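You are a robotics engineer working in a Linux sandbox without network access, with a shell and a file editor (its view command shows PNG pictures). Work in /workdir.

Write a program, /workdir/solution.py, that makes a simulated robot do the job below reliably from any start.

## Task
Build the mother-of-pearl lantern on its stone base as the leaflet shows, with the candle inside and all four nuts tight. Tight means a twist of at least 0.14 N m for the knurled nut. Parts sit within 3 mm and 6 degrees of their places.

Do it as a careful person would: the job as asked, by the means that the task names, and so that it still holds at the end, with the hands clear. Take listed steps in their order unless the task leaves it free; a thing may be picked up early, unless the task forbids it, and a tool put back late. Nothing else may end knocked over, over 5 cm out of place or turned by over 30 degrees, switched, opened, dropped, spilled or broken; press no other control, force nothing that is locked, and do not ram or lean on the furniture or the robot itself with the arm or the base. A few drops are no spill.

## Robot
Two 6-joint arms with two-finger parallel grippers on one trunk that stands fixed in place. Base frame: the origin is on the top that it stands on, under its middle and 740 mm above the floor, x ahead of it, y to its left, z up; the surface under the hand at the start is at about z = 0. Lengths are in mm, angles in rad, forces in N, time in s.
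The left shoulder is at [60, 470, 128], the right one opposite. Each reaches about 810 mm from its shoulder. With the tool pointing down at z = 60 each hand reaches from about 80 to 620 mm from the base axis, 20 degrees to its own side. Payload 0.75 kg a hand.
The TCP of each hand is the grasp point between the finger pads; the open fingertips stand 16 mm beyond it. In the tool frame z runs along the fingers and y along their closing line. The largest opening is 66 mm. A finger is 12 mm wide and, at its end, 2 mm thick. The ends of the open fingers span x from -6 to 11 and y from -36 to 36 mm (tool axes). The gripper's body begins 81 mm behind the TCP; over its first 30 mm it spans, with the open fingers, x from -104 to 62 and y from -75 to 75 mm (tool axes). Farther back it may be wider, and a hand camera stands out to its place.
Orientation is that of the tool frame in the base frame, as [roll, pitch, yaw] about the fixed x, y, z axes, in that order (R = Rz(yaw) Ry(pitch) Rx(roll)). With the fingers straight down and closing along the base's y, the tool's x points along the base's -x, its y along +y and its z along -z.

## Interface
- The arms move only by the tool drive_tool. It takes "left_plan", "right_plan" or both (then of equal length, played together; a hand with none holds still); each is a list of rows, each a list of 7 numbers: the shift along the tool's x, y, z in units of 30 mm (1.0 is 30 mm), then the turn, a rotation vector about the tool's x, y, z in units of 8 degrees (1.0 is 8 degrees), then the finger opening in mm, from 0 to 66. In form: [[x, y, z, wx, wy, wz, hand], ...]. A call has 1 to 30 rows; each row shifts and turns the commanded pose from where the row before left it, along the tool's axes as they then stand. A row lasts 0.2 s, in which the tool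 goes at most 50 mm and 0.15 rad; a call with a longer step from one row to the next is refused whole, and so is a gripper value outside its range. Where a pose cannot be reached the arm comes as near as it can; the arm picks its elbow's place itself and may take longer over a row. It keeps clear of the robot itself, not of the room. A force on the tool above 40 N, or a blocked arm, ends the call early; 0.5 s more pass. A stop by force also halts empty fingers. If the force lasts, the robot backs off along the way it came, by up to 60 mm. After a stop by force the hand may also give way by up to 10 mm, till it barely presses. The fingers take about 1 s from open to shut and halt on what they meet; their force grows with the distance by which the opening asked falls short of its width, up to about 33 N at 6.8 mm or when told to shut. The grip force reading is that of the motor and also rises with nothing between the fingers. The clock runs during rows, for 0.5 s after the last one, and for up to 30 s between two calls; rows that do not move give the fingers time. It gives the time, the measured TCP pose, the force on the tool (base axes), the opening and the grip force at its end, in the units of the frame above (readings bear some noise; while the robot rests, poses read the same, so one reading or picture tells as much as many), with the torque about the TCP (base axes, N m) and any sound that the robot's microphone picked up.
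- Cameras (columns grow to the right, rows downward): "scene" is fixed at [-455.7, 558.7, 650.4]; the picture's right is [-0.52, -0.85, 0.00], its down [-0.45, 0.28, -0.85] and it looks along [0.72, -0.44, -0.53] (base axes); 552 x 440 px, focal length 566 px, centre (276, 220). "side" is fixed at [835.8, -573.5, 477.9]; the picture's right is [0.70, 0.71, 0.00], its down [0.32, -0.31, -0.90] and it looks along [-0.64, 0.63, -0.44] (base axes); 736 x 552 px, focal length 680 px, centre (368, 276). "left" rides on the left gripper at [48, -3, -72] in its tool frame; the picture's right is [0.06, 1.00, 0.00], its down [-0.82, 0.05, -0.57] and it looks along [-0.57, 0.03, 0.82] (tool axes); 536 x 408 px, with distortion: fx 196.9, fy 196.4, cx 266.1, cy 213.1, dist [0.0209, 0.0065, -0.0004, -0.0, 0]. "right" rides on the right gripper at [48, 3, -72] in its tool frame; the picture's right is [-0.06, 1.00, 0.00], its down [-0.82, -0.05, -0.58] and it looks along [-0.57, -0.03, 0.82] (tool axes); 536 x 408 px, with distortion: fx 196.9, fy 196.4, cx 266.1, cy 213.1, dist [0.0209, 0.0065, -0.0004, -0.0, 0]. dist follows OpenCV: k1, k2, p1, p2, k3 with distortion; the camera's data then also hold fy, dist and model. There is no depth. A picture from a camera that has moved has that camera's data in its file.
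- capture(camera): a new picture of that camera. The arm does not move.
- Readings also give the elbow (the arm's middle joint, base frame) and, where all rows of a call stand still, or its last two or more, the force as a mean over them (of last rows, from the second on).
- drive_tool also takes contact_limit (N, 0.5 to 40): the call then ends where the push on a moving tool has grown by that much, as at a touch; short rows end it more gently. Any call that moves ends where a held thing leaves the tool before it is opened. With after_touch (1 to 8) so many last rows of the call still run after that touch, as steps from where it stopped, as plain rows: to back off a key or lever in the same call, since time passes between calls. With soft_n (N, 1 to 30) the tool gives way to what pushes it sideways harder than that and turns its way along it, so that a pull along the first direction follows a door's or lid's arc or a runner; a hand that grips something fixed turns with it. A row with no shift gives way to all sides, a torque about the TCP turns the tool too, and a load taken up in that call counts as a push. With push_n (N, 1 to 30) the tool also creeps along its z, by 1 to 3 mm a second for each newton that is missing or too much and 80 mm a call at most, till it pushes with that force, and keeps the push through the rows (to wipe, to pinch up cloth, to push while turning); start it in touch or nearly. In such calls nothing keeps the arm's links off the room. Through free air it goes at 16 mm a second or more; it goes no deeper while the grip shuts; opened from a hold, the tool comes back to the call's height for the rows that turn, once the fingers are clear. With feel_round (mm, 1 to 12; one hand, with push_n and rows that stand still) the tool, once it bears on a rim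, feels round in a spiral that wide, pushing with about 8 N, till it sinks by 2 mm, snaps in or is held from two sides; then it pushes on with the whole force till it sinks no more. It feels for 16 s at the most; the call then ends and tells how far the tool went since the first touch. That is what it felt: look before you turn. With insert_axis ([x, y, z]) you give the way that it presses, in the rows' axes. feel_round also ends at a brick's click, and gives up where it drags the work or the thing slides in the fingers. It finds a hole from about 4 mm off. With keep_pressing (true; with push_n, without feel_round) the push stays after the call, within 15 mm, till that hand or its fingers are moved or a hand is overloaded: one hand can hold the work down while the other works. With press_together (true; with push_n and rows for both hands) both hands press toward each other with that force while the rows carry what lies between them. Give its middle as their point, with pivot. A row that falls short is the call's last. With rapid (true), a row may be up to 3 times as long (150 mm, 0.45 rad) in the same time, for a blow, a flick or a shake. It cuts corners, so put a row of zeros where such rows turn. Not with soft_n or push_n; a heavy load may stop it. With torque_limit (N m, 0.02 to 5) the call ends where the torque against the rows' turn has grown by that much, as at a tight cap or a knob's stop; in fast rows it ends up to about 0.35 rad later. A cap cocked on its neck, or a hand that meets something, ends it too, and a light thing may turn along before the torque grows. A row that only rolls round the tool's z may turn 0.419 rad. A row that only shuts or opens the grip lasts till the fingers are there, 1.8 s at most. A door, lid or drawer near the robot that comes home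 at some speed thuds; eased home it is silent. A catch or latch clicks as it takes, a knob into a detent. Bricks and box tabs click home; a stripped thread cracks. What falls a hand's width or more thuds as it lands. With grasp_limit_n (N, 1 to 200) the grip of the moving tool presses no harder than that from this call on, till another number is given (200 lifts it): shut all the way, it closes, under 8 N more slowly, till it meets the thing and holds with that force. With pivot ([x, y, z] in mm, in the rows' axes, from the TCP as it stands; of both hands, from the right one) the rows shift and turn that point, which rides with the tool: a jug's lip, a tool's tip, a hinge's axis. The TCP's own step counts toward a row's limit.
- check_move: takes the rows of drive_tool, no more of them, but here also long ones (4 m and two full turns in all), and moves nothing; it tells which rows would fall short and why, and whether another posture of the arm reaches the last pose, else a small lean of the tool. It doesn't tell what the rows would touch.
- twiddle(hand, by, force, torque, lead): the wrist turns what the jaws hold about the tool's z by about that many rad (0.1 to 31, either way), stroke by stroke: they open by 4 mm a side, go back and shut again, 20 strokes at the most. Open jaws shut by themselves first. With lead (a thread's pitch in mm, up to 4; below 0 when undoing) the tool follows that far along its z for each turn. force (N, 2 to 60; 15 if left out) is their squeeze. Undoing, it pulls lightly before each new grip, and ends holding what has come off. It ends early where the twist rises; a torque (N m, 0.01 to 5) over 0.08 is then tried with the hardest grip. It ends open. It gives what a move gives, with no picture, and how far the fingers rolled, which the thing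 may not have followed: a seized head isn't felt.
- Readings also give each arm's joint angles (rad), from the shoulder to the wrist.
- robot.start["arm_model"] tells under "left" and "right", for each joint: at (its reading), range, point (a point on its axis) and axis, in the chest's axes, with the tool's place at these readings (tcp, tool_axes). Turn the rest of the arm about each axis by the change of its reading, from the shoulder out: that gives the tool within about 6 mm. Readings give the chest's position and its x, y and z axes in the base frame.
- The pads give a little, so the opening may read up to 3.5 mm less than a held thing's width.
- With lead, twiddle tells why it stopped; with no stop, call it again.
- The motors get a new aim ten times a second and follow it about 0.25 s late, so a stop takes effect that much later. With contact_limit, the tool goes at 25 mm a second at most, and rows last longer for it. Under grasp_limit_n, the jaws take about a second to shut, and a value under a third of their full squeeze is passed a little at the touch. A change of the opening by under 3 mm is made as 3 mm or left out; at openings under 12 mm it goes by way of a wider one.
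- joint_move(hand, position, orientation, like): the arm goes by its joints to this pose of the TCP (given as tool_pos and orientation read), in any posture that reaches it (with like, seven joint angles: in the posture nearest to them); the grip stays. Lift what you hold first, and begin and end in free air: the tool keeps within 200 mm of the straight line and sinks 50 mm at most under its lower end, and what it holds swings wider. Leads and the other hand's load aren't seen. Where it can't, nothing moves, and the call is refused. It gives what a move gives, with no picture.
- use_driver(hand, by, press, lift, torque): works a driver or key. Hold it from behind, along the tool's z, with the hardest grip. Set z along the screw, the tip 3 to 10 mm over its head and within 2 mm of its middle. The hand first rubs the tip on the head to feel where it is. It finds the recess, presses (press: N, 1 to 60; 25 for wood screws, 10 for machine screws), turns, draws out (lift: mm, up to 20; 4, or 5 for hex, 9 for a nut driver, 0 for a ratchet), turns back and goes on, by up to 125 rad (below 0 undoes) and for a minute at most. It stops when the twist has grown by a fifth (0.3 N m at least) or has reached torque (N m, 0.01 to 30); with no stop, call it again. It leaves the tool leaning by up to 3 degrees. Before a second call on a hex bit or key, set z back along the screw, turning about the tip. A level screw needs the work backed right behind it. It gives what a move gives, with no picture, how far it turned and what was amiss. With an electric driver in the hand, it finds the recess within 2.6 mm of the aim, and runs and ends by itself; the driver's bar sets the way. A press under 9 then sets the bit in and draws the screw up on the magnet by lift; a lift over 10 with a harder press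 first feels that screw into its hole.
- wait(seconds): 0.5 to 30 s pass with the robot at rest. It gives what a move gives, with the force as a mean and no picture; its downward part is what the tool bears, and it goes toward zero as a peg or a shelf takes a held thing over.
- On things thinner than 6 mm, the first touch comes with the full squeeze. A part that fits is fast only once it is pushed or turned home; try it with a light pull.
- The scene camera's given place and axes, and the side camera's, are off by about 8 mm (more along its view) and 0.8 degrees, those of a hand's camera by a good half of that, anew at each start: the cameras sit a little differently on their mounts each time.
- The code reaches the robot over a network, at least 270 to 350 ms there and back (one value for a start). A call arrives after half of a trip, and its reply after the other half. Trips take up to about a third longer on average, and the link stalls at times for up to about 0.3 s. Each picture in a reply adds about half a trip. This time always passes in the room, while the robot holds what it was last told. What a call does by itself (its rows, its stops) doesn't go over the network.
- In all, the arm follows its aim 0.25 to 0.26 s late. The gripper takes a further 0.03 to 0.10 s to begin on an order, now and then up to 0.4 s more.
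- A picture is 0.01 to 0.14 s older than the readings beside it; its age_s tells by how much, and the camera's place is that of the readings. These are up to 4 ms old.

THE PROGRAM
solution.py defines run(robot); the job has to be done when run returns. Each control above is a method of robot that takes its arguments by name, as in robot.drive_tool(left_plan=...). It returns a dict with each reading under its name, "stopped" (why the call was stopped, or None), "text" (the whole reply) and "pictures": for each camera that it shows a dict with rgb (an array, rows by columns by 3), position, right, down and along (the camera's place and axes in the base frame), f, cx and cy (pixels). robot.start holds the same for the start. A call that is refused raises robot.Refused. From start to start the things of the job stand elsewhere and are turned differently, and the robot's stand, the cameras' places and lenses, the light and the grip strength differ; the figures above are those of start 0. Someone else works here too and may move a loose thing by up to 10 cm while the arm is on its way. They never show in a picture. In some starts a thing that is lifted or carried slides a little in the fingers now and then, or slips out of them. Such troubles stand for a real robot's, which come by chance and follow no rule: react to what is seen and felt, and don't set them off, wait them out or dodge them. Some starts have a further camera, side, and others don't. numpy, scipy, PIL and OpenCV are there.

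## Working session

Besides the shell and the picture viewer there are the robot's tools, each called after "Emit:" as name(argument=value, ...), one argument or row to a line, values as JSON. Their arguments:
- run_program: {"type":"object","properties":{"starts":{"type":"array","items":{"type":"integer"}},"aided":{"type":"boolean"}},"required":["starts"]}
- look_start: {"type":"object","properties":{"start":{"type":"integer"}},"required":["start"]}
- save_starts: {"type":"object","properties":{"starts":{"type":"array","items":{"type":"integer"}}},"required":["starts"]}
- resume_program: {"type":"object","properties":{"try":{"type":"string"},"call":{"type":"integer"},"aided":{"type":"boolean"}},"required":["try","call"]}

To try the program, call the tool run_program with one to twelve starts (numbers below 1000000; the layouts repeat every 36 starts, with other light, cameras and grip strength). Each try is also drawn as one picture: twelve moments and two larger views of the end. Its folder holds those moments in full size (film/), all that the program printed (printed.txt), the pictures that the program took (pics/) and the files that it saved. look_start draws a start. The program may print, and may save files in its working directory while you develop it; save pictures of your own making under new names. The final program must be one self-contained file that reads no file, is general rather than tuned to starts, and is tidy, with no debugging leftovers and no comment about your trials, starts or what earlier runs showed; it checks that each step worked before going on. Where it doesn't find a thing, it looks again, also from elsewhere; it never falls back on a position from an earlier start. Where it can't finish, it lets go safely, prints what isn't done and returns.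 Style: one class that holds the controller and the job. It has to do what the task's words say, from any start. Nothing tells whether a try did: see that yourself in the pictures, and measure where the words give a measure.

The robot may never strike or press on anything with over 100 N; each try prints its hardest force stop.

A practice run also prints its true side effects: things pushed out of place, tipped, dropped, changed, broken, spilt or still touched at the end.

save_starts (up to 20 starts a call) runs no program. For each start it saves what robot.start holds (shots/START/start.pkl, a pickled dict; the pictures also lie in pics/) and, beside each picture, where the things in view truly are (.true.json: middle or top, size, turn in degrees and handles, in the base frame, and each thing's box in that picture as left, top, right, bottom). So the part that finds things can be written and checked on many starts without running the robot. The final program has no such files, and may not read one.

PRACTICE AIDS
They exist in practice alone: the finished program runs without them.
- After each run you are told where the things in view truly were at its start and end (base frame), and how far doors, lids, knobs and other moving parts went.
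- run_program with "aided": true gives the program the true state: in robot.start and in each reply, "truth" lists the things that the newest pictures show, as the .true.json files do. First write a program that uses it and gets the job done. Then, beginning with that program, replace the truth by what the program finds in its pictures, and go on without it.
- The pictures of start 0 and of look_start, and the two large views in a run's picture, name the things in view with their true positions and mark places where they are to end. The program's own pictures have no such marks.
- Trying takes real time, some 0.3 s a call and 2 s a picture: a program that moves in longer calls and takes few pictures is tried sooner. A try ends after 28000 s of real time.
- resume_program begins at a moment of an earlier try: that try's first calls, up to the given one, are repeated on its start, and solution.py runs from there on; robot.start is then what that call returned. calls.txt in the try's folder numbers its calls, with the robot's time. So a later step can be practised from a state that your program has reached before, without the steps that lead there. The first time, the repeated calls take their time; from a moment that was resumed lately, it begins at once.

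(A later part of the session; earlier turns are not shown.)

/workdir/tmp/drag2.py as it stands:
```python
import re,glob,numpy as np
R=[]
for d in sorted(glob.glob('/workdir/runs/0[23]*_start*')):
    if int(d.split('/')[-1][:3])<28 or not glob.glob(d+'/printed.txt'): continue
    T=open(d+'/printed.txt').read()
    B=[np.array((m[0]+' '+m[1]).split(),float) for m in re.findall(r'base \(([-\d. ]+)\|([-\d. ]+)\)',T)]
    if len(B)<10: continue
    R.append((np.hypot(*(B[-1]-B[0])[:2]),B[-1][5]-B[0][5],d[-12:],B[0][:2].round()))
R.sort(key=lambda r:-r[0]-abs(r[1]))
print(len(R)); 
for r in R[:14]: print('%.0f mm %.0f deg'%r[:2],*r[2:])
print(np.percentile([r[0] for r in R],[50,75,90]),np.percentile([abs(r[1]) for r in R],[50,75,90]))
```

Emit:
run_program(
  starts=[270,271,272,273,274,275,276,277,278,279,280,281],
)

```text
start 270: the program ran to its end; ended at 2353 s after 1140 calls; force stops 1, the hardest at 40 N; side effects: none; picture: runs/038_start270/film.png
truly, at the start (base frame, mm): candle cup middle [491.0, 417.0, 10.0], turned 124.0 degrees; pillar candle middle [157.0, 227.0, 20.0], turned -122.0 degrees; corner post middle [258.0, 462.0, 64.0], turned -81.0 degrees; corner post middle [267.0, 409.0, 64.0], turned -81.0 degrees; corner post middle [276.0, 356.0, 64.0], turned -81.0 degrees; corner post middle [285.0, 303.0, 64.0], turned -81.0 degrees; carved panel middle [380.0, 404.0, 25.0], turned 0.0 degrees; carved panel middle [380.0, 358.0, 25.0], turned 0.0 degrees; carved panel middle [380.0, 312.0, 25.0], turned 0.0 degrees; carved panel middle [380.0, 266.0, 25.0], turned 0.0 degrees; shell pane middle [387.0, -16.0, 34.0], turned 0.0 degrees; shell pane middle [387.0, -62.0, 34.0], turned 0.0 degrees; shell pane middle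 [387.0, -108.0, 34.0], turned 0.0 degrees; shell pane middle [388.0, -154.0, 34.0], turned 0.0 degrees; top frame middle [243.0, -347.0, 19.0], turned -71.0 degrees; copper cowl middle [379.0, 516.0, 26.0], turned 30.0 degrees
truly, at the end (base frame, mm): candle cup middle [318.0, 104.0, 40.0], turned 42.0 degrees; pillar candle middle [319.0, 105.0, 54.0], turned -142.0 degrees; corner post middle [366.0, 143.0, 83.0], turned -95.0 degrees; corner post middle [271.0, 64.0, 83.0], turned -95.0 degrees; corner post middle [357.0, 55.0, 83.0], turned 174.0 degrees; corner post middle [279.0, 151.0, 83.0], turned -6.0 degrees; carved panel middle [323.0, 147.0, 56.0], turned -6.0 degrees; carved panel middle [274.0, 108.0, 56.0], turned -95.0 degrees; carved panel middle [362.0, 100.0, 56.0], turned -96.0 degrees; carved panel middle [314.0, 60.0, 56.0], turned -6.0 degrees; shell pane middle [275.0, 107.0, 105.0], turned -95.0 degrees; shell pane middle [323.0, 147.0, 105.0], turned -6.0 degrees; shell pane middle [362.0, 98.0, 105.0], turned 84.0 degrees; shell pane middle [314.0, 59.0, 105.0], turned -6.0 degrees; top frame middle [318.0, 103.0, 140.0], turned 85.0 degrees; copper cowl middle [318.0, 102.0, 162.0], turned -36.0 degrees
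1112   roll -1.83 -> -1.847 20.7 [-7.0, 10.4, -4.9] twist 0.33 
1114   roll -2.70 -> -2.695 35.5 [10.7, -13.5, 5.8] twist -0.01 
1115   tight at 0.8, twist 0.292 base (318.9 102.8 0.0 | 0.0 0.0 -5.7)
1116 TAKE cowl 1 left tilt 0 [380. 515.   0.] seat None q [0.14 0.07 2.13 0.01 0.95 0.05] cost 0.0 drop 0
1120 confirm 0.7847770435086682 0.7847770435086682
1122 take miss [ 0.5 -0.6  0.6] [-0.   0.3  0.1] share 0.69
1123 gripped 16.6 of 18.4 33.0
1125 held (-0.7 -0.0 -1.0 | -0.1 -0.2 -0.0) share 0.69
1125 LEAVE cowl 1 left tilt -0 [319. 102. 138.] seat 0 q [-0.96  0.32  1.29  0.01  1.54  0.1 ] cost 0.0 drop 0
1131   to 12.4: (0.6 -0.7 12.3 | -0.2 0.2 -0.1) share 0.62 (-0.0 0.0 0.0 | -0.0 0.0 -0.0)
1133   to 2.4: (0.7 -0.8 3.0 | -0.1 -0.0 -0.1) share 0.63 (-0.1 0.0 0.1 | 0.0 0.2 -0.0)
1135   to -2.0: (1.0 -0.8 -0.2 | -0.1 -0.1 -0.1) share 0.62 (0.0 0.0 0.1 | -0.0 0.1 -0.0)
1138 left (0.8 -0.9 -0.3 | -0.2 0.0 -0.2) share 0.59
The lantern is built and its nuts are tight.
calls 1140 cpu 133

start 271: the program ran to its end; ended at 2396 s after 1099 calls; force stops 0; side effects: none; picture: runs/038_start271/film.png
truly, at the start (base frame, mm): candle cup middle [70.0, 241.0, 10.0], turned 143.0 degrees; pillar candle middle [302.0, 343.0, 20.0], turned 169.0 degrees; corner post middle [286.0, 226.0, 64.0], turned -95.0 degrees; corner post middle [281.0, 172.0, 64.0], turned -95.0 degrees; corner post middle [277.0, 118.0, 64.0], turned -95.0 degrees; corner post middle [272.0, 64.0, 64.0], turned -95.0 degrees; carved panel middle [383.0, 200.0, 25.0], turned 12.0 degrees; carved panel middle [392.0, 155.0, 25.0], turned 12.0 degrees; carved panel middle [402.0, 110.0, 25.0], turned 12.0 degrees; carved panel middle [411.0, 65.0, 25.0], turned 12.0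 degrees; shell pane middle [285.0, -244.0, 34.0], turned -5.0 degrees; shell pane middle [281.0, -290.0, 34.0], turned -5.0 degrees; shell pane middle [278.0, -336.0, 34.0], turned -5.0 degrees; shell pane middle [274.0, -382.0, 34.0], turned -5.0 degrees; top frame middle [281.0, -533.0, 19.0], turned -96.0 degrees; copper cowl middle [609.0, 174.0, 26.0], turned -71.0 degrees
truly, at the end (base frame, mm): candle cup middle [327.0, -104.0, 40.0], turned 163.0 degrees; pillar candle middle [327.0, -105.0, 54.0], turned 122.0 degrees; corner post middle [282.0, -146.0, 83.0], turned 89.0 degrees; corner post middle [284.0, -58.0, 83.0], turned -92.0 degrees; corner post middle [373.0, -60.0, 83.0], turned 178.0 degrees; corner post middle [370.0, -148.0, 83.0], turned 178.0 degrees; carved panel middle [329.0, -59.0, 56.0], turned 179.0 degrees; carved panel middle [327.0, -147.0, 56.0], turned 179.0 degrees; carved panel middle [283.0, -102.0, 56.0], turned -92.0 degrees; carved panel middle [371.0, -104.0, 56.0], turned 88.0 degrees; shell pane middle [330.0, -60.0, 105.0], turned -1.0 degrees; shell pane middle [326.0, -147.0, 105.0], turned -2.0 degrees; shell pane middle [372.0, -105.0, 105.0], turned 88.0 degrees; shell pane middle [284.0, -102.0, 105.0], turned 89.0 degrees; top frame middle [328.0, -103.0, 140.0], turned -1.0 degrees; copper cowl middle [327.0, -103.0, 162.0], turned -132.0 degrees
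7 | 0.0 0.2 -0.0) share 0.72 (0.0 0.0 -0.0 | -0.0 -0.2 -0.0)
1070   to -1.5: (0.0 -1.5 -0.0 | 0.0 0.2 -0.1) share 0.73 (0.1 0.0 -0.1 | -0.0 -0.2 -0.1)
1073 left (-0.0 -1.9 0.0 | 0.0 0.0 -0.0) share 0.72
1073 TAKE cowl 1 right tilt 0 [178. -20.   0.] seat None q [1.29 0.47 1.51 0.02 1.18 0.02] cost 0.0 drop 0
1080 confirm 0.7090487271597204 0.7090487271597204
1082 take miss [ 0.1 -0.2  1.5] [-0.   0.3 -0.1] share 0.62
1083 gripped 16.6 of 18.4 32.8
1085 held (-0.5 -0.1 -2.2 | -0.1 -0.1 0.1) share 0.70
1085 LEAVE cowl 1 right tilt -0 [ 328. -101.  138.] seat 0 q [ 0.92  0.34  1.26  0.02  1.56 -0.08] cost 0.0 drop 0
1090   to 12.4: (-0.2 0.0 11.9 | 0.1 0.2 -0.3) share 0.58 (-0.0 0.0 0.0 | 0.0 0.0 0.0)
1092   to 2.4: (-0.1 0.3 2.4 | 0.1 -0.0 0.1) share 0.58 (-0.0 0.0 -0.1 | 0.1 0.0 0.0)
1094   to -2.0: (-0.4 0.4 0.0 | 0.1 -0.3 0.1) share 0.51 (-0.1 0.0 -0.1 | 0.1 -0.0 -0.0)
1097 left (-0.8 0.7 -0.4 | 0.1 0.2 -0.1) share 0.48
The lantern is built and its nuts are tight.
calls 1099 cpu 138

start 272: the program ran to its end; ended at 2272 s after 1176 calls; force stops 1, the hardest at 40 N; side effects: none; picture: runs/038_start272/film.png
truly, at the start (base frame, mm): candle cup middle [230.0, 409.0, 10.0], turned -156.0 degrees; pillar candle middle [506.0, 274.0, 20.0], turned -133.0 degrees; corner post middle [201.0, 258.0, 64.0], turned -111.0 degrees; corner post middle [182.0, 207.0, 64.0], turned -111.0 degrees; corner post middle [163.0, 157.0, 64.0], turned -111.0 degrees; corner post middle [144.0, 106.0, 64.0], turned -111.0 degrees; carved panel middle [349.0, 274.0, 25.0], turned 2.0 degrees; carved panel middle [351.0, 229.0, 25.0], turned 2.0 degrees; carved panel middle [353.0, 183.0, 25.0], turned 2.0 degrees; carved panel middle [355.0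, 137.0, 25.0], turned 2.0 degrees; shell pane middle [341.0, -163.0, 34.0], turned 19.0 degrees; shell pane middle [356.0, -206.0, 34.0], turned 19.0 degrees; shell pane middle [371.0, -250.0, 34.0], turned 19.0 degrees; shell pane middle [386.0, -293.0, 34.0], turned 19.0 degrees; top frame middle [248.0, -436.0, 19.0], turned -77.0 degrees; copper cowl middle [341.0, 370.0, 26.0], turned -55.0 degrees
truly, at the end (base frame, mm): candle cup middle [332.0, 2.0, 40.0], turned 120.0 degrees; pillar candle middle [333.0, 2.0, 54.0], turned 172.0 degrees; corner post middle [284.0, 43.0, 83.0], turned -86.0 degrees; corner post middle [378.0, -38.0, 83.0], turned -176.0 degrees; corner post middle [372.0, 50.0, 83.0], turned -84.0 degrees; corner post middle [291.0, -45.0, 83.0], turned -175.0 degrees; carved panel middle [329.0, 46.0, 56.0], turned 4.0 degrees; carved panel middle [288.0, -1.0, 56.0], turned -86.0 degrees; carved panel middle [375.0, 6.0, 56.0], turned -86.0 degrees; carved panel middle [335.0, -41.0, 56.0], turned -175.0 degrees; shell pane middle [328.0, 46.0, 105.0], turned 4.0 degrees; shell pane middle [376.0, 7.0, 105.0], turned 94.0 degrees; shell pane middle [334.0, -41.0, 105.0], turned 4.0 degrees; shell pane middle [288.0, 0.0, 105.0], turned 94.0 degrees; top frame middle [332.0, 3.0, 140.0], turned 4.0 degrees; copper cowl middle [332.0, 3.0, 162.0], turned -95.0 degrees
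63688 0.6548233016263688
1151 take miss [-2.1 -0.8 -1.1] [0.1 0.1 0.3] share 0.63
1153 take miss [-0.   0.   0.7] [-0.   0.  -0.1] share 0.60
1154 gripped 16.5 of 18.4 33.3
1156 held (-0.7 -0.0 -1.3 | -0.0 0.5 0.1) share 0.60
1156 LEAVE cowl 1 left tilt 12 [329.   5. 138.] seat 0 q [-1.05  0.47  1.05 -0.01  1.35 -0.12] cost 0.0 drop 0
1161   to 12.4: (1.2 0.6 12.5 | 0.0 0.4 0.2) share 0.52 (-0.0 -0.1 0.1 | -0.0 -0.0 -0.0)
1163   to 12.4: (2.3 -0.5 13.4 | -0.1 -0.4 -0.1) share 0.52 (0.0 -0.0 -0.1 | -0.0 -0.1 -0.1)
1165   to 12.4: (1.8 -0.6 14.7 | -0.1 -0.5 -0.2) share 0.51 (0.0 -0.0 0.1 | -0.0 -0.0 -0.1)
1167   to 12.4: (-0.2 -0.9 15.6 | -0.2 -0.6 -0.3) share 0.53 (0.0 -0.0 -0.0 | -0.1 -0.1 -0.1)
1169   to 2.4: (0.6 -0.9 -0.1 | 0.1 0.0 -0.5) share 0.55 (0.0 -0.0 -0.0 | -0.0 0.2 -0.2)
1171   to -2.0: (0.6 -0.4 0.1 | -0.1 -0.4 -0.3) share 0.54 (0.0 0.0 0.0 | -0.1 0.2 -0.2)
1174 left (0.5 0.0 -0.4 | -0.1 -0.0 0.0) share 0.58
The lantern is built and its nuts are tight.
calls 1176 cpu 115

start 273: the program ran to its end; ended at 2556 s after 1350 calls; force stops 1, the hardest at 40 N; side effects: none; picture: runs/038_start273/film.png
truly, at the start (base frame, mm): candle cup middle [155.0, 279.0, 10.0], turned 53.0 degrees; pillar candle middle [538.0, 355.0, 20.0], turned -162.0 degrees; corner post middle [275.0, 286.0, 64.0], turned -91.0 degrees; corner post middle [273.0, 232.0, 64.0], turned -91.0 degrees; corner post middle [272.0, 178.0, 64.0], turned -91.0 degrees; corner post middle [271.0, 124.0, 64.0], turned -91.0 degrees; carved panel middle [380.0, 279.0, 25.0], turned 0.0 degrees; carved panel middle [380.0, 233.0, 25.0], turned 0.0 degrees; carved panel middle [381.0, 187.0, 25.0], turned 0.0 degrees; carved panel middle [381.0, 141.0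, 25.0], turned 0.0 degrees; shell pane middle [310.0, -132.0, 34.0], turned 2.0 degrees; shell pane middle [312.0, -178.0, 34.0], turned 2.0 degrees; shell pane middle [313.0, -224.0, 34.0], turned 2.0 degrees; shell pane middle [315.0, -270.0, 34.0], turned 2.0 degrees; top frame middle [424.0, -444.0, 19.0], turned -93.0 degrees; copper cowl middle [317.0, 488.0, 26.0], turned 31.0 degrees
truly, at the end (base frame, mm): candle cup middle [333.0, 3.0, 40.0], turned 21.0 degrees; pillar candle middle [333.0, 3.0, 54.0], turned 107.0 degrees; corner post middle [379.0, 47.0, 83.0], turned -92.0 degrees; corner post middle [376.0, -41.0, 83.0], turned 179.0 degrees; corner post middle [289.0, -39.0, 83.0], turned -91.0 degrees; corner post middle [291.0, 49.0, 83.0], turned -90.0 degrees; carved panel middle [336.0, 48.0, 56.0], turned -1.0 degrees; carved panel middle [289.0, 5.0, 56.0], turned -92.0 degrees; carved panel middle [333.0, -40.0, 56.0], turned 179.0 degrees; carved panel middle [377.0, 2.0, 56.0], turned -92.0 degrees; shell pane middle [335.0, 48.0, 105.0], turned -2.0 degrees; shell pane middle [377.0, 3.0, 105.0], turned 88.0 degrees; shell pane middle [333.0, -40.0, 105.0], turned -1.0 degrees; shell pane middle [290.0, 5.0, 105.0], turned 88.0 degrees; top frame middle [334.0, 3.0, 140.0], turned -1.0 degrees; copper cowl middle [333.0, 3.0, 162.0], turned -30.0 degrees
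   roll -2.15 -> -2.166 20.6 [-3.3, 2.9, -0.4] twist 0.22 
1324   roll -2.70 -> -2.691 35.7 [-13.4, 16.5, -9.0] twist -0.02 
1325   tight at 0.0, twist 0.280 base (338.3 3.6 0.0 | 0.0 0.0 -1.7)
1326 TAKE cowl 1 left tilt 12 [324. 487.   0.] seat None q [ 0.09 -0.23  2.49 -0.04  0.72  0.05] cost 0.0 drop 0
1330 confirm 0.6575579167471421 0.6575579167471421
1332 take miss [-1.1  0.6 -1.3] [0.1 0.3 0.3] share 0.58
1333 gripped 16.8 of 18.4 26.0
1335 held (0.3 -0.1 1.0 | -0.3 0.3 0.2) share 0.58
1335 LEAVE cowl 1 left tilt 12 [339.   3. 138.] seat 0 q [-1.01  0.52  0.98 -0.04  1.47 -0.  ] cost 0.0 drop 0
1341   to 12.4: (0.1 -0.7 9.6 | -0.2 0.2 -0.1) share 0.54 (-0.0 -0.0 0.1 | -0.0 -0.0 -0.0)
1343   to 2.4: (-0.4 -0.7 0.7 | -0.2 -0.1 -0.2) share 0.56 (-0.0 -0.1 0.1 | -0.1 0.2 0.0)
1345   to -2.0: (-0.1 -0.7 -0.1 | -0.2 -0.2 -0.2) share 0.55 (-0.0 -0.1 0.0 | -0.1 0.3 0.0)
1348 left (-0.1 -0.5 -0.4 | -0.1 0.1 -0.1) share 0.55
The lantern is built and its nuts are tight.
calls 1350 cpu 132

start 274: the program ran to its end; ended at 2430 s after 1210 calls; force stops 2, the hardest at 40 N; side effects: none; picture: runs/038_start274/film.png
truly, at the start (base frame, mm): candle cup middle [144.0, 249.0, 10.0], turned 139.0 degrees; pillar candle middle [184.0, 68.0, 20.0], turned 36.0 degrees; corner post middle [256.0, 295.0, 64.0], turned -87.0 degrees; corner post middle [259.0, 241.0, 64.0], turned -87.0 degrees; corner post middle [262.0, 187.0, 64.0], turned -87.0 degrees; corner post middle [265.0, 134.0, 64.0], turned -87.0 degrees; carved panel middle [368.0, 282.0, 25.0], turned 0.0 degrees; carved panel middle [369.0, 236.0, 25.0], turned 0.0 degrees; carved panel middle [369.0, 190.0, 25.0], turned 0.0 degrees; carved panel middle [369.0, 144.0,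 25.0], turned 0.0 degrees; shell pane middle [353.0, -175.0, 34.0], turned -3.0 degrees; shell pane middle [350.0, -221.0, 34.0], turned -3.0 degrees; shell pane middle [348.0, -267.0, 34.0], turned -3.0 degrees; shell pane middle [345.0, -313.0, 34.0], turned -3.0 degrees; top frame middle [260.0, -490.0, 19.0], turned -85.0 degrees; copper cowl middle [605.0, 222.0, 26.0], turned 86.0 degrees
truly, at the end (base frame, mm): candle cup middle [324.0, -51.0, 40.0], turned 113.0 degrees; pillar candle middle [323.0, -50.0, 54.0], turned 39.0 degrees; corner post middle [274.0, -86.0, 83.0], turned 79.0 degrees; corner post middle [360.0, -103.0, 83.0], turned 169.0 degrees; corner post middle [377.0, -17.0, 83.0], turned -102.0 degrees; corner post middle [290.0, 0.0, 83.0], turned -100.0 degrees; carved panel middle [334.0, -8.0, 56.0], turned 169.0 degrees; carved panel middle [282.0, -43.0, 56.0], turned -101.0 degrees; carved panel middle [317.0, -94.0, 56.0], turned 169.0 degrees; carved panel middle [368.0, -60.0, 56.0], turned -101.0 degrees; shell pane middle [334.0, -8.0, 105.0], turned -11.0 degrees; shell pane middle [317.0, -94.0, 105.0], turned -11.0 degrees; shell pane middle [368.0, -59.0, 105.0], turned 79.0 degrees; shell pane middle [282.0, -43.0, 105.0], turned 79.0 degrees; top frame middle [325.0, -51.0, 140.0], turned -11.0 degrees; copper cowl middle [324.0, -51.0, 162.0], turned 60.0 degrees
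wist -0.03 
1179   tight at 0.4, twist 0.294 base (324.7 -53.4 0.0 | 0.0 0.0 -11.5)
1180 TAKE cowl 1 left tilt 24 [607. 217.   0.] seat None q [-0.41  0.67  1.23 -0.05  0.85  0.14] cost 0.0 drop 0
1186 confirm 0.61495519593133 0.61495519593133
1188 take miss [-0.8 -1.6 -0.5] [ 0.1 -0.1 -0.3] share 0.54
1190 take miss [1.8 1.4 1.7] [-0.1  0.1  0.3] share 0.53
1192 take miss [ 0.6  1.4 -0. ] [-0.1  0.3  0.2] share 0.53
1193 gripped 16.8 of 18.4 33.1
1195 held (1.5 -0.2 0.0 | -0.1 -2.8 -0.0) share 0.47
1195 LEAVE cowl 1 left tilt 21 [325. -53. 138.] seat 0 q [-1.11  0.57  0.93  0.06  1.3  -0.14] cost 0.0 drop 0
1200   to 12.4: (0.5 -0.4 11.6 | 0.1 0.4 -0.1) share 0.45 (0.1 -0.0 -0.1 | 0.0 -0.4 0.0)
1202   to 2.4: (-0.6 0.6 3.3 | 0.2 0.4 0.1) share 0.46 (0.2 -0.0 -0.1 | 0.0 -0.4 0.0)
1204   to -2.0: (0.2 -0.5 -0.2 | -0.1 -0.1 0.2) share 0.45 (0.1 -0.1 -0.0 | 0.3 -0.2 -0.0)
1207 left (0.1 -0.4 -0.1 | -0.0 0.1 -0.2) share 0.53
The lantern is built and its nuts are tight.
calls 1210 cpu 136

start 275: the program ran to its end; ended at 2600 s after 1319 calls; force stops 0; side effects: none; picture: runs/038_start275/film.png
truly, at the start (base frame, mm): candle cup middle [180.0, 377.0, 10.0], turned -43.0 degrees; pillar candle middle [333.0, 473.0, 20.0], turned -43.0 degrees; corner post middle [172.0, 213.0, 64.0], turned -78.0 degrees; corner post middle [183.0, 160.0, 64.0], turned -78.0 degrees; corner post middle [195.0, 107.0, 64.0], turned -78.0 degrees; corner post middle [206.0, 54.0, 64.0], turned -78.0 degrees; carved panel middle [378.0, 305.0, 25.0], turned 6.0 degrees; carved panel middle [383.0, 259.0, 25.0], turned 6.0 degrees; carved panel middle [388.0, 213.0, 25.0], turned 6.0 degrees; carved panel middle [393.0, 168.0, 25.0], turned 6.0 degrees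; shell pane middle [374.0, -147.0, 34.0], turned -2.0 degrees; shell pane middle [372.0, -193.0, 34.0], turned -2.0 degrees; shell pane middle [370.0, -239.0, 34.0], turned -2.0 degrees; shell pane middle [368.0, -285.0, 34.0], turned -2.0 degrees; top frame middle [293.0, -468.0, 19.0], turned -94.0 degrees; copper cowl middle [503.0, 445.0, 26.0], turned -41.0 degrees
truly, at the end (base frame, mm): candle cup middle [328.0, 2.0, 40.0], turned -90.0 degrees; pillar candle middle [328.0, 3.0, 54.0], turned -134.0 degrees; corner post middle [371.0, -43.0, 83.0], turned 178.0 degrees; corner post middle [374.0, 46.0, 83.0], turned -91.0 degrees; corner post middle [283.0, -40.0, 83.0], turned -91.0 degrees; corner post middle [285.0, 48.0, 83.0], turned -1.0 degrees; carved panel middle [331.0, 47.0, 56.0], turned -1.0 degrees; carved panel middle [284.0, 5.0, 56.0], turned -91.0 degrees; carved panel middle [373.0, 2.0, 56.0], turned -91.0 degrees; carved panel middle [328.0, -41.0, 56.0], turned 178.0 degrees; shell pane middle [329.0, 47.0, 105.0], turned -2.0 degrees; shell pane middle [373.0, 1.0, 105.0], turned 88.0 degrees; shell pane middle [327.0, -42.0, 105.0], turned -2.0 degrees; shell pane middle [285.0, 5.0, 105.0], turned 89.0 degrees; top frame middle [328.0, 2.0, 140.0], turned -2.0 degrees; copper cowl middle [328.0, 1.0, 162.0], turned -106.0 degrees
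ne q [-0.07  0.29  1.83  0.03  0.81 -0.07] cost 0.0 drop 0
1295 confirm 0.786932788178505 0.786932788178505
1297 take miss [-3.7  0.7 -1.5] [-0.  0. -0.] share 0.65
1299 take miss [-0.3  0.6 -0.1] [ 0.  -0.2 -0.1] share 0.62
1300 gripped 16.9 of 18.4 24.6
1302 held (0.2 -0.0 0.5 | -0.3 0.3 0.1) share 0.58
1302 LEAVE cowl 1 left tilt 12 [326.   3. 138.] seat 0 q [-1.05  0.49  1.03  0.    1.4   0.02] cost 0.0 drop 0
1305 TROUBLE the cowl has slid in the fingers
Setback: the cowl has slid in the fingers.
1305 LEAVE cowl 1 left tilt 12 [327.   3. 138.] seat 0 q [-1.05  0.5   0.99  0.    1.43  0.02] cost 0.0 drop 0
1310   to 12.4: (0.9 0.3 11.8 | 0.0 -0.0 0.1) share 0.60 (0.0 0.0 -0.0 | -0.0 -0.1 0.0)
1312   to 2.4: (0.8 -0.0 2.3 | 0.0 -0.2 0.2) share 0.59 (0.0 0.0 -0.0 | -0.0 0.0 0.1)
1314   to -2.0: (0.6 -0.3 0.1 | -0.0 -0.4 -0.0) share 0.61 (0.0 -0.0 -0.0 | -0.0 0.1 0.1)
1317 left (0.3 -0.4 -0.3 | -0.1 0.1 -0.2) share 0.66
The lantern is built and its nuts are tight.
calls 1319 cpu 134

start 276: the program ran to its end; ended at 2227 s after 1094 calls; force stops 2, the hardest at 40 N; side effects: none; picture: runs/038_start276/film.png
truly, at the start (base frame, mm): candle cup middle [480.0, 296.0, 10.0], turned -68.0 degrees; pillar candle middle [331.0, 516.0, 20.0], turned -89.0 degrees; corner post middle [177.0, 327.0, 64.0], turned -64.0 degrees; corner post middle [200.0, 278.0, 64.0], turned -64.0 degrees; corner post middle [224.0, 229.0, 64.0], turned -64.0 degrees; corner post middle [247.0, 181.0, 64.0], turned -64.0 degrees; carved panel middle [362.0, 294.0, 25.0], turned -3.0 degrees; carved panel middle [360.0, 248.0, 25.0], turned -3.0 degrees; carved panel middle [357.0, 202.0, 25.0], turned -3.0 degrees; carved panel middle [355.0, 156.0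, 25.0], turned -3.0 degrees; shell pane middle [381.0, -124.0, 34.0], turned 3.0 degrees; shell pane middle [384.0, -170.0, 34.0], turned 3.0 degrees; shell pane middle [386.0, -216.0, 34.0], turned 3.0 degrees; shell pane middle [388.0, -262.0, 34.0], turned 3.0 degrees; top frame middle [434.0, -437.0, 19.0], turned -88.0 degrees; copper cowl middle [422.0, 421.0, 26.0], turned 27.0 degrees
truly, at the end (base frame, mm): candle cup middle [326.0, 1.0, 40.0], turned -133.0 degrees; pillar candle middle [326.0, 2.0, 54.0], turned -177.0 degrees; corner post middle [371.0, -43.0, 83.0], turned -88.0 degrees; corner post middle [369.0, 45.0, 83.0], turned -89.0 degrees; corner post middle [283.0, -45.0, 83.0], turned -87.0 degrees; corner post middle [281.0, 43.0, 83.0], turned -89.0 degrees; carved panel middle [326.0, 44.0, 56.0], turned 1.0 degrees; carved panel middle [282.0, 0.0, 56.0], turned -89.0 degrees; carved panel middle [370.0, 2.0, 56.0], turned -89.0 degrees; carved panel middle [328.0, -44.0, 56.0], turned -179.0 degrees; shell pane middle [325.0, 44.0, 105.0], turned -178.0 degrees; shell pane middle [370.0, 1.0, 105.0], turned 91.0 degrees; shell pane middle [327.0, -43.0, 105.0], turned 1.0 degrees; shell pane middle [282.0, -1.0, 105.0], turned 91.0 degrees; top frame middle [326.0, 0.0, 140.0], turned 1.0 degrees; copper cowl middle [326.0, 0.0, 162.0], turned -17.0 degrees
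] twist 0.29 
1067   roll -2.70 -> -2.688 35.7 [-6.3, 6.9, -4.7] twist -0.04 
1068   tight at 0.3, twist 0.301 base (326.1 2.7 0.0 | 0.0 0.0 1.8)
1069 TAKE cowl 1 left tilt 12 [420. 422.   0.] seat None q [-0.12  0.07  2.15 -0.04  0.7   0.1 ] cost 0.0 drop 0
1072 confirm 0.7525025910521733 0.7525025910521733
1074 take miss [-2.8  0.2  1.9] [0.  0.2 0.3] share 0.67
1076 take miss [-1.1 -0.4  1. ] [ 0.1 -0.1 -0.2] share 0.67
1077 gripped 16.8 of 18.4 33.1
1079 held (1.5 0.0 -1.1 | -0.3 0.5 0.1) share 0.57
1079 LEAVE cowl 1 left tilt 12 [326.   2. 138.] seat 0 q [-1.06  0.49  1.02  0.    1.39 -0.12] cost 0.0 drop 0
1085   to 12.4: (0.1 0.3 13.1 | 0.0 -0.0 -0.1) share 0.57 (0.0 0.0 0.1 | 0.0 -0.1 -0.0)
1087   to 2.4: (0.5 -0.1 3.5 | -0.1 -0.2 -0.1) share 0.57 (0.0 0.0 0.1 | 0.0 0.0 -0.1)
1089   to -2.0: (0.4 -0.3 0.3 | -0.1 -0.2 -0.1) share 0.56 (0.0 0.1 0.1 | 0.0 0.1 -0.1)
1092 left (0.3 -0.3 0.0 | -0.1 0.1 -0.1) share 0.59
The lantern is built and its nuts are tight.
calls 1094 cpu 115

start 277: the program ran to its end; ended at 2454 s after 1191 calls; force stops 0; side effects: none; picture: runs/038_start277/film.png
truly, at the start (base frame, mm): candle cup middle [321.0, 352.0, 10.0], turned -12.0 degrees; pillar candle middle [188.0, 208.0, 20.0], turned 2.0 degrees; corner post middle [99.0, 107.0, 64.0], turned -60.0 degrees; corner post middle [126.0, 60.0, 64.0], turned -60.0 degrees; corner post middle [153.0, 13.0, 64.0], turned -60.0 degrees; corner post middle [181.0, -33.0, 64.0], turned -60.0 degrees; carved panel middle [287.0, 160.0, 25.0], turned 10.0 degrees; carved panel middle [295.0, 114.0, 25.0], turned 10.0 degrees; carved panel middle [304.0, 69.0, 25.0], turned 10.0 degrees; carved panel middle [312.0, 24.0, 25.0], turned 10.0 degrees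; shell pane middle [358.0, -247.0, 34.0], turned 13.0 degrees; shell pane middle [368.0, -291.0, 34.0], turned 13.0 degrees; shell pane middle [378.0, -336.0, 34.0], turned 13.0 degrees; shell pane middle [388.0, -381.0, 34.0], turned 13.0 degrees; top frame middle [282.0, -528.0, 19.0], turned -62.0 degrees; copper cowl middle [159.0, 344.0, 26.0], turned 96.0 degrees
truly, at the end (base frame, mm): candle cup middle [325.0, -106.0, 40.0], turned -75.0 degrees; pillar candle middle [325.0, -108.0, 54.0], turned -27.0 degrees; corner post middle [369.0, -150.0, 83.0], turned -179.0 degrees; corner post middle [281.0, -150.0, 83.0], turned 179.0 degrees; corner post middle [281.0, -61.0, 83.0], turned 180.0 degrees; corner post middle [369.0, -62.0, 83.0], turned 0.0 degrees; carved panel middle [326.0, -62.0, 56.0], turned 0.0 degrees; carved panel middle [326.0, -150.0, 56.0], turned 0.0 degrees; carved panel middle [369.0, -107.0, 56.0], turned 90.0 degrees; carved panel middle [281.0, -105.0, 56.0], turned 90.0 degrees; shell pane middle [325.0, -62.0, 105.0], turned 0.0 degrees; shell pane middle [325.0, -150.0, 105.0], turned 0.0 degrees; shell pane middle [369.0, -105.0, 105.0], turned 90.0 degrees; shell pane middle [282.0, -105.0, 105.0], turned 90.0 degrees; top frame middle [326.0, -105.0, 140.0], turned 0.0 degrees; copper cowl middle [325.0, -106.0, 162.0], turned 22.0 degrees
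 left (0.6 -0.3 0.0 | 0.0 0.0 0.0) share 0.70
1162 TAKE cowl 1 right tilt 0 [100. -81.   0.] seat None q [ 1.47  0.27  1.85 -0.04  1.08 -0.08] cost 0.0 drop 0
1168 confirm 0.653280661909644 0.653280661909644
1170 take miss [ 0.5  1.4 -0.1] [ 0.1 -0.1  0.1] share 0.64
1172 take miss [ 0.2 -0.2 -0.2] [-0.1  0.1 -0. ] share 0.66
1173 gripped 16.6 of 18.4 33.1
1175 held (-0.0 -0.1 0.1 | -0.0 -0.1 0.0) share 0.71
1175 LEAVE cowl 1 right tilt -0 [ 333. -102.  138.] seat 0 q [ 0.94  0.36  1.23 -0.04  1.61 -0.11] cost 0.0 drop 0
1180   to 12.4: (-0.6 -1.3 12.4 | -0.0 0.3 -0.3) share 0.57 (-0.0 -0.0 0.0 | 0.0 0.0 -0.0)
1182   to 12.4: (-0.2 -0.5 11.9 | -0.0 -0.3 -0.1) share 0.58 (0.0 0.0 0.1 | -0.0 0.0 0.0)
1184   to 2.4: (-0.9 0.2 1.4 | 0.1 -0.1 0.0) share 0.56 (0.1 0.0 -0.1 | 0.0 0.1 -0.0)
1186   to -2.0: (-0.8 0.2 -0.3 | 0.1 -0.0 -0.0) share 0.51 (-0.0 0.0 -0.1 | 0.0 -0.2 -0.0)
1189 left (-1.0 0.3 0.1 | 0.2 0.1 0.2) share 0.50
The lantern is built and its nuts are tight.
calls 1191 cpu 126

start 278: the program ran to its end; ended at 2529 s after 1336 calls; force stops 0; side effects: none; picture: runs/038_start278/film.png
truly, at the start (base frame, mm): candle cup middle [205.0, 328.0, 10.0], turned 111.0 degrees; pillar candle middle [528.0, 214.0, 20.0], turned -82.0 degrees; corner post middle [237.0, 194.0, 64.0], turned -97.0 degrees; corner post middle [230.0, 141.0, 64.0], turned -97.0 degrees; corner post middle [223.0, 87.0, 64.0], turned -97.0 degrees; corner post middle [216.0, 34.0, 64.0], turned -97.0 degrees; carved panel middle [382.0, 164.0, 25.0], turned -9.0 degrees; carved panel middle [375.0, 119.0, 25.0], turned -9.0 degrees; carved panel middle [368.0, 73.0, 25.0], turned -9.0 degrees; carved panel middle [361.0, 28.0, 25.0], turned -9.0 degrees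; shell pane middle [421.0, -267.0, 34.0], turned -13.0 degrees; shell pane middle [410.0, -312.0, 34.0], turned -13.0 degrees; shell pane middle [400.0, -357.0, 34.0], turned -13.0 degrees; shell pane middle [389.0, -402.0, 34.0], turned -13.0 degrees; top frame middle [318.0, -536.0, 19.0], turned -95.0 degrees; copper cowl middle [393.0, 297.0, 26.0], turned 106.0 degrees
truly, at the end (base frame, mm): candle cup middle [327.0, -105.0, 40.0], turned 64.0 degrees; pillar candle middle [327.0, -105.0, 54.0], turned -115.0 degrees; corner post middle [373.0, -62.0, 83.0], turned -93.0 degrees; corner post middle [285.0, -59.0, 83.0], turned 180.0 degrees; corner post middle [369.0, -151.0, 83.0], turned 179.0 degrees; corner post middle [282.0, -147.0, 83.0], turned 178.0 degrees; carved panel middle [325.0, -149.0, 56.0], turned 178.0 degrees; carved panel middle [329.0, -61.0, 56.0], turned -2.0 degrees; carved panel middle [284.0, -103.0, 56.0], turned -92.0 degrees; carved panel middle [371.0, -106.0, 56.0], turned 88.0 degrees; shell pane middle [329.0, -60.0, 105.0], turned -2.0 degrees; shell pane middle [326.0, -149.0, 105.0], turned -2.0 degrees; shell pane middle [371.0, -106.0, 105.0], turned 88.0 degrees; shell pane middle [283.0, -104.0, 105.0], turned 88.0 degrees; top frame middle [328.0, -104.0, 140.0], turned -2.0 degrees; copper cowl middle [328.0, -103.0, 162.0], turned 44.0 degrees
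-0.1)
1306   to -1.5: (0.5 -0.1 -0.9 | 0.1 0.5 0.1) share 0.69 (-0.1 -0.1 0.2 | 0.1 -0.3 -0.1)
1309 left (0.2 -0.7 0.0 | 0.0 0.0 -0.0) share 0.71
1309 TAKE cowl 1 right tilt 0 [139. -80.   0.] seat None q [ 1.38  0.28  1.82 -0.02  1.05  0.04] cost 0.0 drop 0
1315 confirm 0.6539371485929956 0.6539371485929956
1317 take miss [-2.1 -0.5 -0.4] [ 0.  -0.1  0.2] share 0.63
1319 take miss [-1.6 -0.4 -0. ] [ 0.  -0.1  0.2] share 0.62
1320 gripped 16.9 of 18.4 20.8
1322 held (0.4 -0.1 -1.0 | -0.4 0.4 -0.0) share 0.65
1322 LEAVE cowl 1 right tilt 0 [ 331. -104.  138.] seat 0 q [ 0.95  0.34  1.25 -0.03  1.55 -0.09] cost 0.0 drop 0
1327   to 12.4: (0.3 0.1 14.6 | -0.0 -0.2 0.2) share 0.56 (-0.1 -0.0 0.1 | -0.0 0.2 0.0)
1329   to 2.4: (0.4 0.7 4.3 | 0.0 0.2 0.2) share 0.54 (0.3 -0.0 0.1 | 0.0 -0.3 0.0)
1331   to -2.0: (1.0 0.6 1.0 | 0.1 0.4 0.2) share 0.49 (0.6 0.0 0.0 | 0.1 -0.7 0.0)
1334 left (0.9 0.5 -0.2 | 0.2 0.1 0.0) share 0.50
The lantern is built and its nuts are tight.
calls 1336 cpu 126

start 279: the program ran to its end; ended at 2226 s after 1046 calls; force stops 0; side effects: none; picture: runs/038_start279/film.png
truly, at the start (base frame, mm): candle cup middle [348.0, 396.0, 10.0], turned -27.0 degrees; pillar candle middle [385.0, 475.0, 20.0], turned 13.0 degrees; corner post middle [217.0, 342.0, 64.0], turned -85.0 degrees; corner post middle [221.0, 288.0, 64.0], turned -85.0 degrees; corner post middle [225.0, 234.0, 64.0], turned -85.0 degrees; corner post middle [230.0, 180.0, 64.0], turned -85.0 degrees; carved panel middle [325.0, 266.0, 25.0], turned 22.0 degrees; carved panel middle [342.0, 223.0, 25.0], turned 22.0 degrees; carved panel middle [359.0, 181.0, 25.0], turned 22.0 degrees; carved panel middle [377.0, 138.0, 25.0], turned 22.0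 degrees; shell pane middle [401.0, -165.0, 34.0], turned 9.0 degrees; shell pane middle [408.0, -211.0, 34.0], turned 9.0 degrees; shell pane middle [415.0, -256.0, 34.0], turned 9.0 degrees; shell pane middle [422.0, -302.0, 34.0], turned 9.0 degrees; top frame middle [233.0, -381.0, 19.0], turned -86.0 degrees; copper cowl middle [503.0, 304.0, 26.0], turned 42.0 degrees
truly, at the end (base frame, mm): candle cup middle [326.0, 4.0, 40.0], turned -110.0 degrees; pillar candle middle [327.0, 3.0, 54.0], turned -83.0 degrees; corner post middle [367.0, -44.0, 83.0], turned 175.0 degrees; corner post middle [373.0, 45.0, 83.0], turned -4.0 degrees; corner post middle [279.0, -37.0, 83.0], turned -92.0 degrees; corner post middle [286.0, 50.0, 83.0], turned -4.0 degrees; carved panel middle [330.0, 48.0, 56.0], turned -3.0 degrees; carved panel middle [282.0, 7.0, 56.0], turned -94.0 degrees; carved panel middle [323.0, -41.0, 56.0], turned 176.0 degrees; carved panel middle [370.0, 0.0, 56.0], turned 86.0 degrees; shell pane middle [329.0, 47.0, 105.0], turned -4.0 degrees; shell pane middle [371.0, 0.0, 105.0], turned 86.0 degrees; shell pane middle [324.0, -40.0, 105.0], turned -5.0 degrees; shell pane middle [282.0, 7.0, 105.0], turned 86.0 degrees; top frame middle [326.0, 3.0, 140.0], turned -4.0 degrees; copper cowl middle [326.0, 3.0, 162.0], turned 8.0 degrees
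.35 
1020   roll -2.70 -> -2.690 35.7 [2.8, -2.4, 2.7] twist -0.05 
1021   tight at 0.3, twist 0.299 base (330.9 3.0 0.0 | 0.0 0.0 -4.0)
1022 TAKE cowl 1 left tilt 12 [508. 302.   0.] seat None q [-0.36  0.39  1.67 -0.01  0.9   0.18] cost 0.0 drop 0
1025 confirm 0.7612432645444688 0.7612432645444688
1027 take miss [0.3 0.2 3.1] [0.1 0.5 0.5] share 0.68
1029 take miss [-0.7 -0.3  0.1] [ 0.2 -0.1  0. ] share 0.69
1030 gripped 16.6 of 18.4 33.0
1032 held (0.3 -0.0 0.1 | -0.1 0.3 0.0) share 0.67
1032 LEAVE cowl 1 left tilt 12 [331.   3. 138.] seat 0 q [-1.05  0.5   1.02  0.02  1.44  0.05] cost 0.0 drop 0
1037   to 12.4: (0.1 -0.5 11.2 | -0.1 -0.0 -0.3) share 0.60 (-0.1 -0.0 -0.0 | -0.1 0.1 -0.1)
1039   to 2.4: (0.3 -0.5 1.6 | -0.1 0.0 -0.3) share 0.59 (-0.0 -0.0 0.1 | -0.1 0.1 -0.1)
1041   to -2.0: (0.4 -0.5 -0.1 | -0.1 -0.1 -0.3) share 0.61 (0.0 -0.0 0.1 | -0.1 -0.1 -0.1)
1044 left (0.3 -0.3 -0.3 | -0.0 0.0 -0.0) share 0.64
The lantern is built and its nuts are tight.
calls 1046 cpu 114

start 280: the program ran to its end; ended at 2361 s after 1133 calls; force stops 0; side effects: none; picture: runs/038_start280/film.png
truly, at the start (base frame, mm): candle cup middle [74.0, 233.0, 10.0], turned 86.0 degrees; pillar candle middle [145.0, 150.0, 20.0], turned -116.0 degrees; corner post middle [219.0, 288.0, 64.0], turned -86.0 degrees; corner post middle [223.0, 235.0, 64.0], turned -86.0 degrees; corner post middle [227.0, 181.0, 64.0], turned -86.0 degrees; corner post middle [231.0, 127.0, 64.0], turned -86.0 degrees; carved panel middle [339.0, 208.0, 25.0], turned 3.0 degrees; carved panel middle [342.0, 162.0, 25.0], turned 3.0 degrees; carved panel middle [344.0, 116.0, 25.0], turned 3.0 degrees; carved panel middle [347.0, 70.0, 25.0], turned 3.0 degrees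; shell pane middle [362.0, -218.0, 34.0], turned -14.0 degrees; shell pane middle [351.0, -262.0, 34.0], turned -14.0 degrees; shell pane middle [339.0, -307.0, 34.0], turned -14.0 degrees; shell pane middle [328.0, -351.0, 34.0], turned -14.0 degrees; top frame middle [373.0, -505.0, 19.0], turned -64.0 degrees; copper cowl middle [434.0, 417.0, 26.0], turned -95.0 degrees
truly, at the end (base frame, mm): candle cup middle [278.0, -54.0, 40.0], turned 166.0 degrees; pillar candle middle [278.0, -53.0, 54.0], turned 84.0 degrees; corner post middle [227.0, -90.0, 83.0], turned -99.0 degrees; corner post middle [314.0, -104.0, 83.0], turned 170.0 degrees; corner post middle [329.0, -18.0, 83.0], turned -99.0 degrees; corner post middle [242.0, -3.0, 83.0], turned -99.0 degrees; carved panel middle [285.0, -11.0, 56.0], turned 171.0 degrees; carved panel middle [234.0, -46.0, 56.0], turned 80.0 degrees; carved panel middle [271.0, -98.0, 56.0], turned -9.0 degrees; carved panel middle [321.0, -61.0, 56.0], turned 80.0 degrees; shell pane middle [286.0, -10.0, 105.0], turned -10.0 degrees; shell pane middle [272.0, -97.0, 105.0], turned -9.0 degrees; shell pane middle [322.0, -62.0, 105.0], turned 80.0 degrees; shell pane middle [235.0, -47.0, 105.0], turned 80.0 degrees; top frame middle [277.0, -54.0, 140.0], turned -10.0 degrees; copper cowl middle [277.0, -55.0, 162.0], turned -150.0 degrees
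  roll -1.94 -> -1.963 20.6 [2.5, 4.4, 1.9] twist 0.30 
1104   roll -2.70 -> -2.693 35.7 [-7.7, -11.1, -5.4] twist -0.03 
1105   tight at 0.7, twist 0.301 base (281.3 -54.8 0.0 | 0.0 0.0 -10.1)
1106 TAKE cowl 1 left tilt 12 [441. 414.   0.] seat None q [-0.15  0.14  2.05  0.03  0.78  0.2 ] cost 0.0 drop 0
1112 confirm 0.7799012071495074 0.7799012071495074
1114 take miss [-1.3 -0.4 -1.1] [ 0.2 -0.2 -0.1] share 0.70
1115 gripped 16.8 of 18.4 27.7
1117 held (0.4 0.0 -0.3 | 0.2 0.2 -0.1) share 0.63
1117 LEAVE cowl 1 left tilt 12 [281. -55. 138.] seat 0 q [-1.19  0.67  0.73  0.07  1.57  0.09] cost 0.3 drop 0
1123   to 12.4: (0.3 -0.9 11.8 | -0.1 -0.0 -0.0) share 0.66 (-0.1 -0.0 0.1 | -0.0 0.2 -0.1)
1125   to 2.4: (0.4 0.0 1.0 | 0.1 -0.0 -0.0) share 0.63 (-0.0 -0.0 0.2 | -0.1 0.2 -0.1)
1127   to -2.0: (0.8 -0.7 0.2 | -0.1 -0.2 -0.0) share 0.62 (-0.0 -0.0 0.2 | -0.0 0.1 -0.1)
1130 left (0.8 -0.7 -0.3 | -0.1 0.1 -0.1) share 0.63
The lantern is built and its nuts are tight.
calls 1133 cpu 127

start 281: the program ran to its end; ended at 2493 s after 1330 calls; force stops 0; side effects: none; picture: runs/038_start281/film.png
truly, at the start (base frame, mm): candle cup middle [203.0, 461.0, 10.0], turned 65.0 degrees; pillar candle middle [131.0, 230.0, 20.0], turned 68.0 degrees; corner post middle [269.0, 359.0, 64.0], turned -92.0 degrees; corner post middle [267.0, 305.0, 64.0], turned -92.0 degrees; corner post middle [266.0, 251.0, 64.0], turned -92.0 degrees; corner post middle [264.0, 197.0, 64.0], turned -92.0 degrees; carved panel middle [387.0, 281.0, 25.0], turned 4.0 degrees; carved panel middle [391.0, 235.0, 25.0], turned 4.0 degrees; carved panel middle [394.0, 190.0, 25.0], turned 4.0 degrees; carved panel middle [398.0, 144.0, 25.0], turned 4.0 degrees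; shell pane middle [408.0, -155.0, 34.0], turned -7.0 degrees; shell pane middle [402.0, -200.0, 34.0], turned -7.0 degrees; shell pane middle [397.0, -246.0, 34.0], turned -7.0 degrees; shell pane middle [391.0, -292.0, 34.0], turned -7.0 degrees; top frame middle [319.0, -415.0, 19.0], turned -71.0 degrees; copper cowl middle [520.0, 396.0, 26.0], turned 12.0 degrees
truly, at the end (base frame, mm): candle cup middle [320.0, 1.0, 40.0], turned -11.0 degrees; pillar candle middle [320.0, 1.0, 54.0], turned 53.0 degrees; corner post middle [275.0, 46.0, 83.0], turned 179.0 degrees; corner post middle [364.0, 45.0, 83.0], turned 179.0 degrees; corner post middle [363.0, -42.0, 83.0], turned 90.0 degrees; corner post middle [275.0, -42.0, 83.0], turned -90.0 degrees; carved panel middle [320.0, 46.0, 56.0], turned 0.0 degrees; carved panel middle [275.0, 2.0, 56.0], turned -90.0 degrees; carved panel middle [320.0, -42.0, 56.0], turned 180.0 degrees; carved panel middle [363.0, 2.0, 56.0], turned -90.0 degrees; shell pane middle [364.0, 2.0, 105.0], turned 90.0 degrees; shell pane middle [318.0, -42.0, 105.0], turned 0.0 degrees; shell pane middle [274.0, 2.0, 105.0], turned 89.0 degrees; top frame middle [319.0, 2.0, 140.0], turned -1.0 degrees; copper cowl middle [320.0, 2.0, 162.0], turned -33.0 degrees; knurled nut middle [363.0, 45.0, 155.0], turned -15.0 degrees
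30 
1304   roll -2.56 -> -2.581 20.5 [8.5, -14.5, 6.4] twist 0.27 
1306   roll -2.70 -> -2.693 35.3 [-0.1, -0.4, -1.0] twist -0.03 
1307   tight at 0.5, twist 0.291 base (322.1 0.3 0.0 | 0.0 0.0 -0.2)
1308 TAKE cowl 1 left tilt 12 [523. 394.   0.] seat None q [-0.17  0.37  1.71  0.02  0.87  0.16] cost 0.0 drop 0
1311 confirm 0.7396937731820953 0.7396937731820953
1313 take miss [-0.6  0.1  1.6] [0.1 0.2 0.1] share 0.63
1314 gripped 16.7 of 18.4 21.8
1316 held (1.2 -0.1 3.5 | -0.1 -0.6 0.0) share 0.71
1316 LEAVE cowl 1 left tilt 11 [322.   0. 138.] seat 0 q [-1.08  0.51  0.98  0.05  1.46  0.02] cost 0.0 drop 0
1321   to 12.4: (0.5 -0.6 10.5 | -0.0 0.3 0.1) share 0.60 (0.0 -0.0 -0.0 | -0.1 -0.1 -0.0)
1323   to 2.4: (0.4 0.8 2.2 | -0.0 0.4 0.1) share 0.60 (0.1 -0.0 -0.0 | -0.1 -0.2 -0.1)
1325   to -2.0: (0.4 0.9 -0.2 | 0.0 0.0 -0.1) share 0.62 (0.1 -0.0 -0.0 | -0.1 -0.1 -0.1)
1328 left (0.3 0.8 -0.5 | 0.0 0.0 0.0) share 0.67
The lantern is built and its nuts are tight.
calls 1330 cpu 125
```

```bash
cd /workdir; for r in runs/038_*; do echo "${r: -3} $(grep TROUBLE $r/printed.txt | cut -c14-60 | sed 's/ *$//' | uniq -c | sed 's/^ *//' | tr '\n' ';') tw $(grep 'tight at' $r/printed.txt | sed -E 's/.*twist ([0-9.]+).*/\1/' | tr '\n' ' ')"; done; grep -B1 " STOP [a-z]" runs/038_*/printed.txt | grep -v "^--" | sed 's/.*start//; s/printed.txt//; s/(the readings.*one//' | cut -c1-130; python tmp/drag2.py | head -6
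```

```text
270 1 the nut is not where it was;6 the post has slid in the fingers;1 the left arm was stopped: stopped in row 28 (le;3 the post has slid in the fingers;1 the post is not where it was left;1 the panel has slid in the fingers;1 the nut slipped out of the fingers;1 the fingers did not get the nut on its rod; tw 0.290 0.315 0.292 0.292 
271 1 the cup slipped out of the fingers;1 the post has slid in the fingers; tw 0.293 0.295 0.305 0.292 
272  tw 0.333 0.291 0.297 0.301 
273 1 the nut is not where it was; tw 0.299 0.272 0.246 0.280 
274  tw 0.301 0.295 0.306 0.294 
275 1 the nut is not where it was;1 the nut has slid in the fingers;1 the cowl has slid in the fingers; tw 0.292 0.284 0.266 0.247 
276  tw 0.292 0.301 0.295 0.301 
277 1 the cup has slid in the fingers;1 the post has slid in the fingers;2 the nut does not go in; tw 0.303 0.299 0.291 0.290 
278 1 the nut is not where it was; tw 0.256 0.242 0.210 0.217 
279 1 the nut has slid in the fingers; tw 0.291 0.296 0.296 0.299 
280  tw 0.295 0.295 0.302 0.301 
281 1 the pane has slid in the fingers;1 the nut slipped out of the fingers; tw 0.280 0.275 0.282 0.291 
270/- 219   to 105.5: (-0.5 -1.5 107.9 | -0.9 -0.1 0.6) share 0.10 (-0.0 -0.0 -0.0 | -0.0 -0.0 -0.0)
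270/: 220 STOP stopped in row 28 (left hand): the force on the tool passed its limit at 40 N  [277. 132. 172.]
270/- 864 gripped 20.4 of 22.0 33.2
270/: 865 STOP stopped in row 7 (right hand): the held thing left the tool; the commanded pose is now the measured one [ 417. -298
271/-  84 gripped 44.2 of 46.0 32.0
271/:  85 STOP stopped in row 11 (right hand): the held thing left the tool; the commanded pose is now the measured one [121.  83.
272/-1072   pull 3.5 [-11.7, -24.1, -14.2] rise -0.9
272/:1073 STOP stopped in row 5 (right hand): the force on the tool passed its limit at 40 N  [285.  41. 179.]
273/-1183   pull 3.5 [-19.7, 25.8, -10.6] rise 0.9
273/:1184 STOP stopped in row 4 (left hand): the force on the tool passed its limit at 40 N  [379.  44. 172.]
274/- 710   pull 3.5 [-12.4, -25.8, -12.2] rise -0.4
274/: 711 STOP stopped in row 5 (right hand): the force on the tool passed its limit at 40 N  [288.  -9. 176.]
274/-1090   pull 3.5 [-16.9, -24.7, -12.0] rise 0.7
274/:1091 STOP stopped in row 4 (right hand): the force on the tool passed its limit at 40 N  [371. -19. 176.]
276/- 840   pull 3.5 [-10.5, -14.4, -5.1] rise -0.4
276/: 841 STOP stopped in row 4 (right hand): the force on the tool passed its limit at 40 N  [367. -49. 173.]
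276/- 974   pull 3.5 [-17.5, 25.5, -12.9] rise -0.7
276/: 975 STOP stopped in row 4 (left hand): the force on the tool passed its limit at 40 N  [368.  42. 172.]
281/- 966 LEAVE nut 2 right tilt -0 [366. -46. 145.] seat 1 q [ 0.94  0.62  0.85  0.02  1.67 -2.7 ] cost 0.5 drop 0
281/: 968 STOP stopped in row 7 (right hand): the held thing left the tool; the commanded pose is now the measured one [ 262. -202
69
45 mm 17 deg 035_start254 [281. -55.]
23 mm -21 deg 036_start261 [323. -49.]
13 mm -8 deg 033_start231 [332.   3.]
12 mm -8 deg 028_start215 [324. -50.]
17 mm -3 deg 033_start228 [324. 105.]
```

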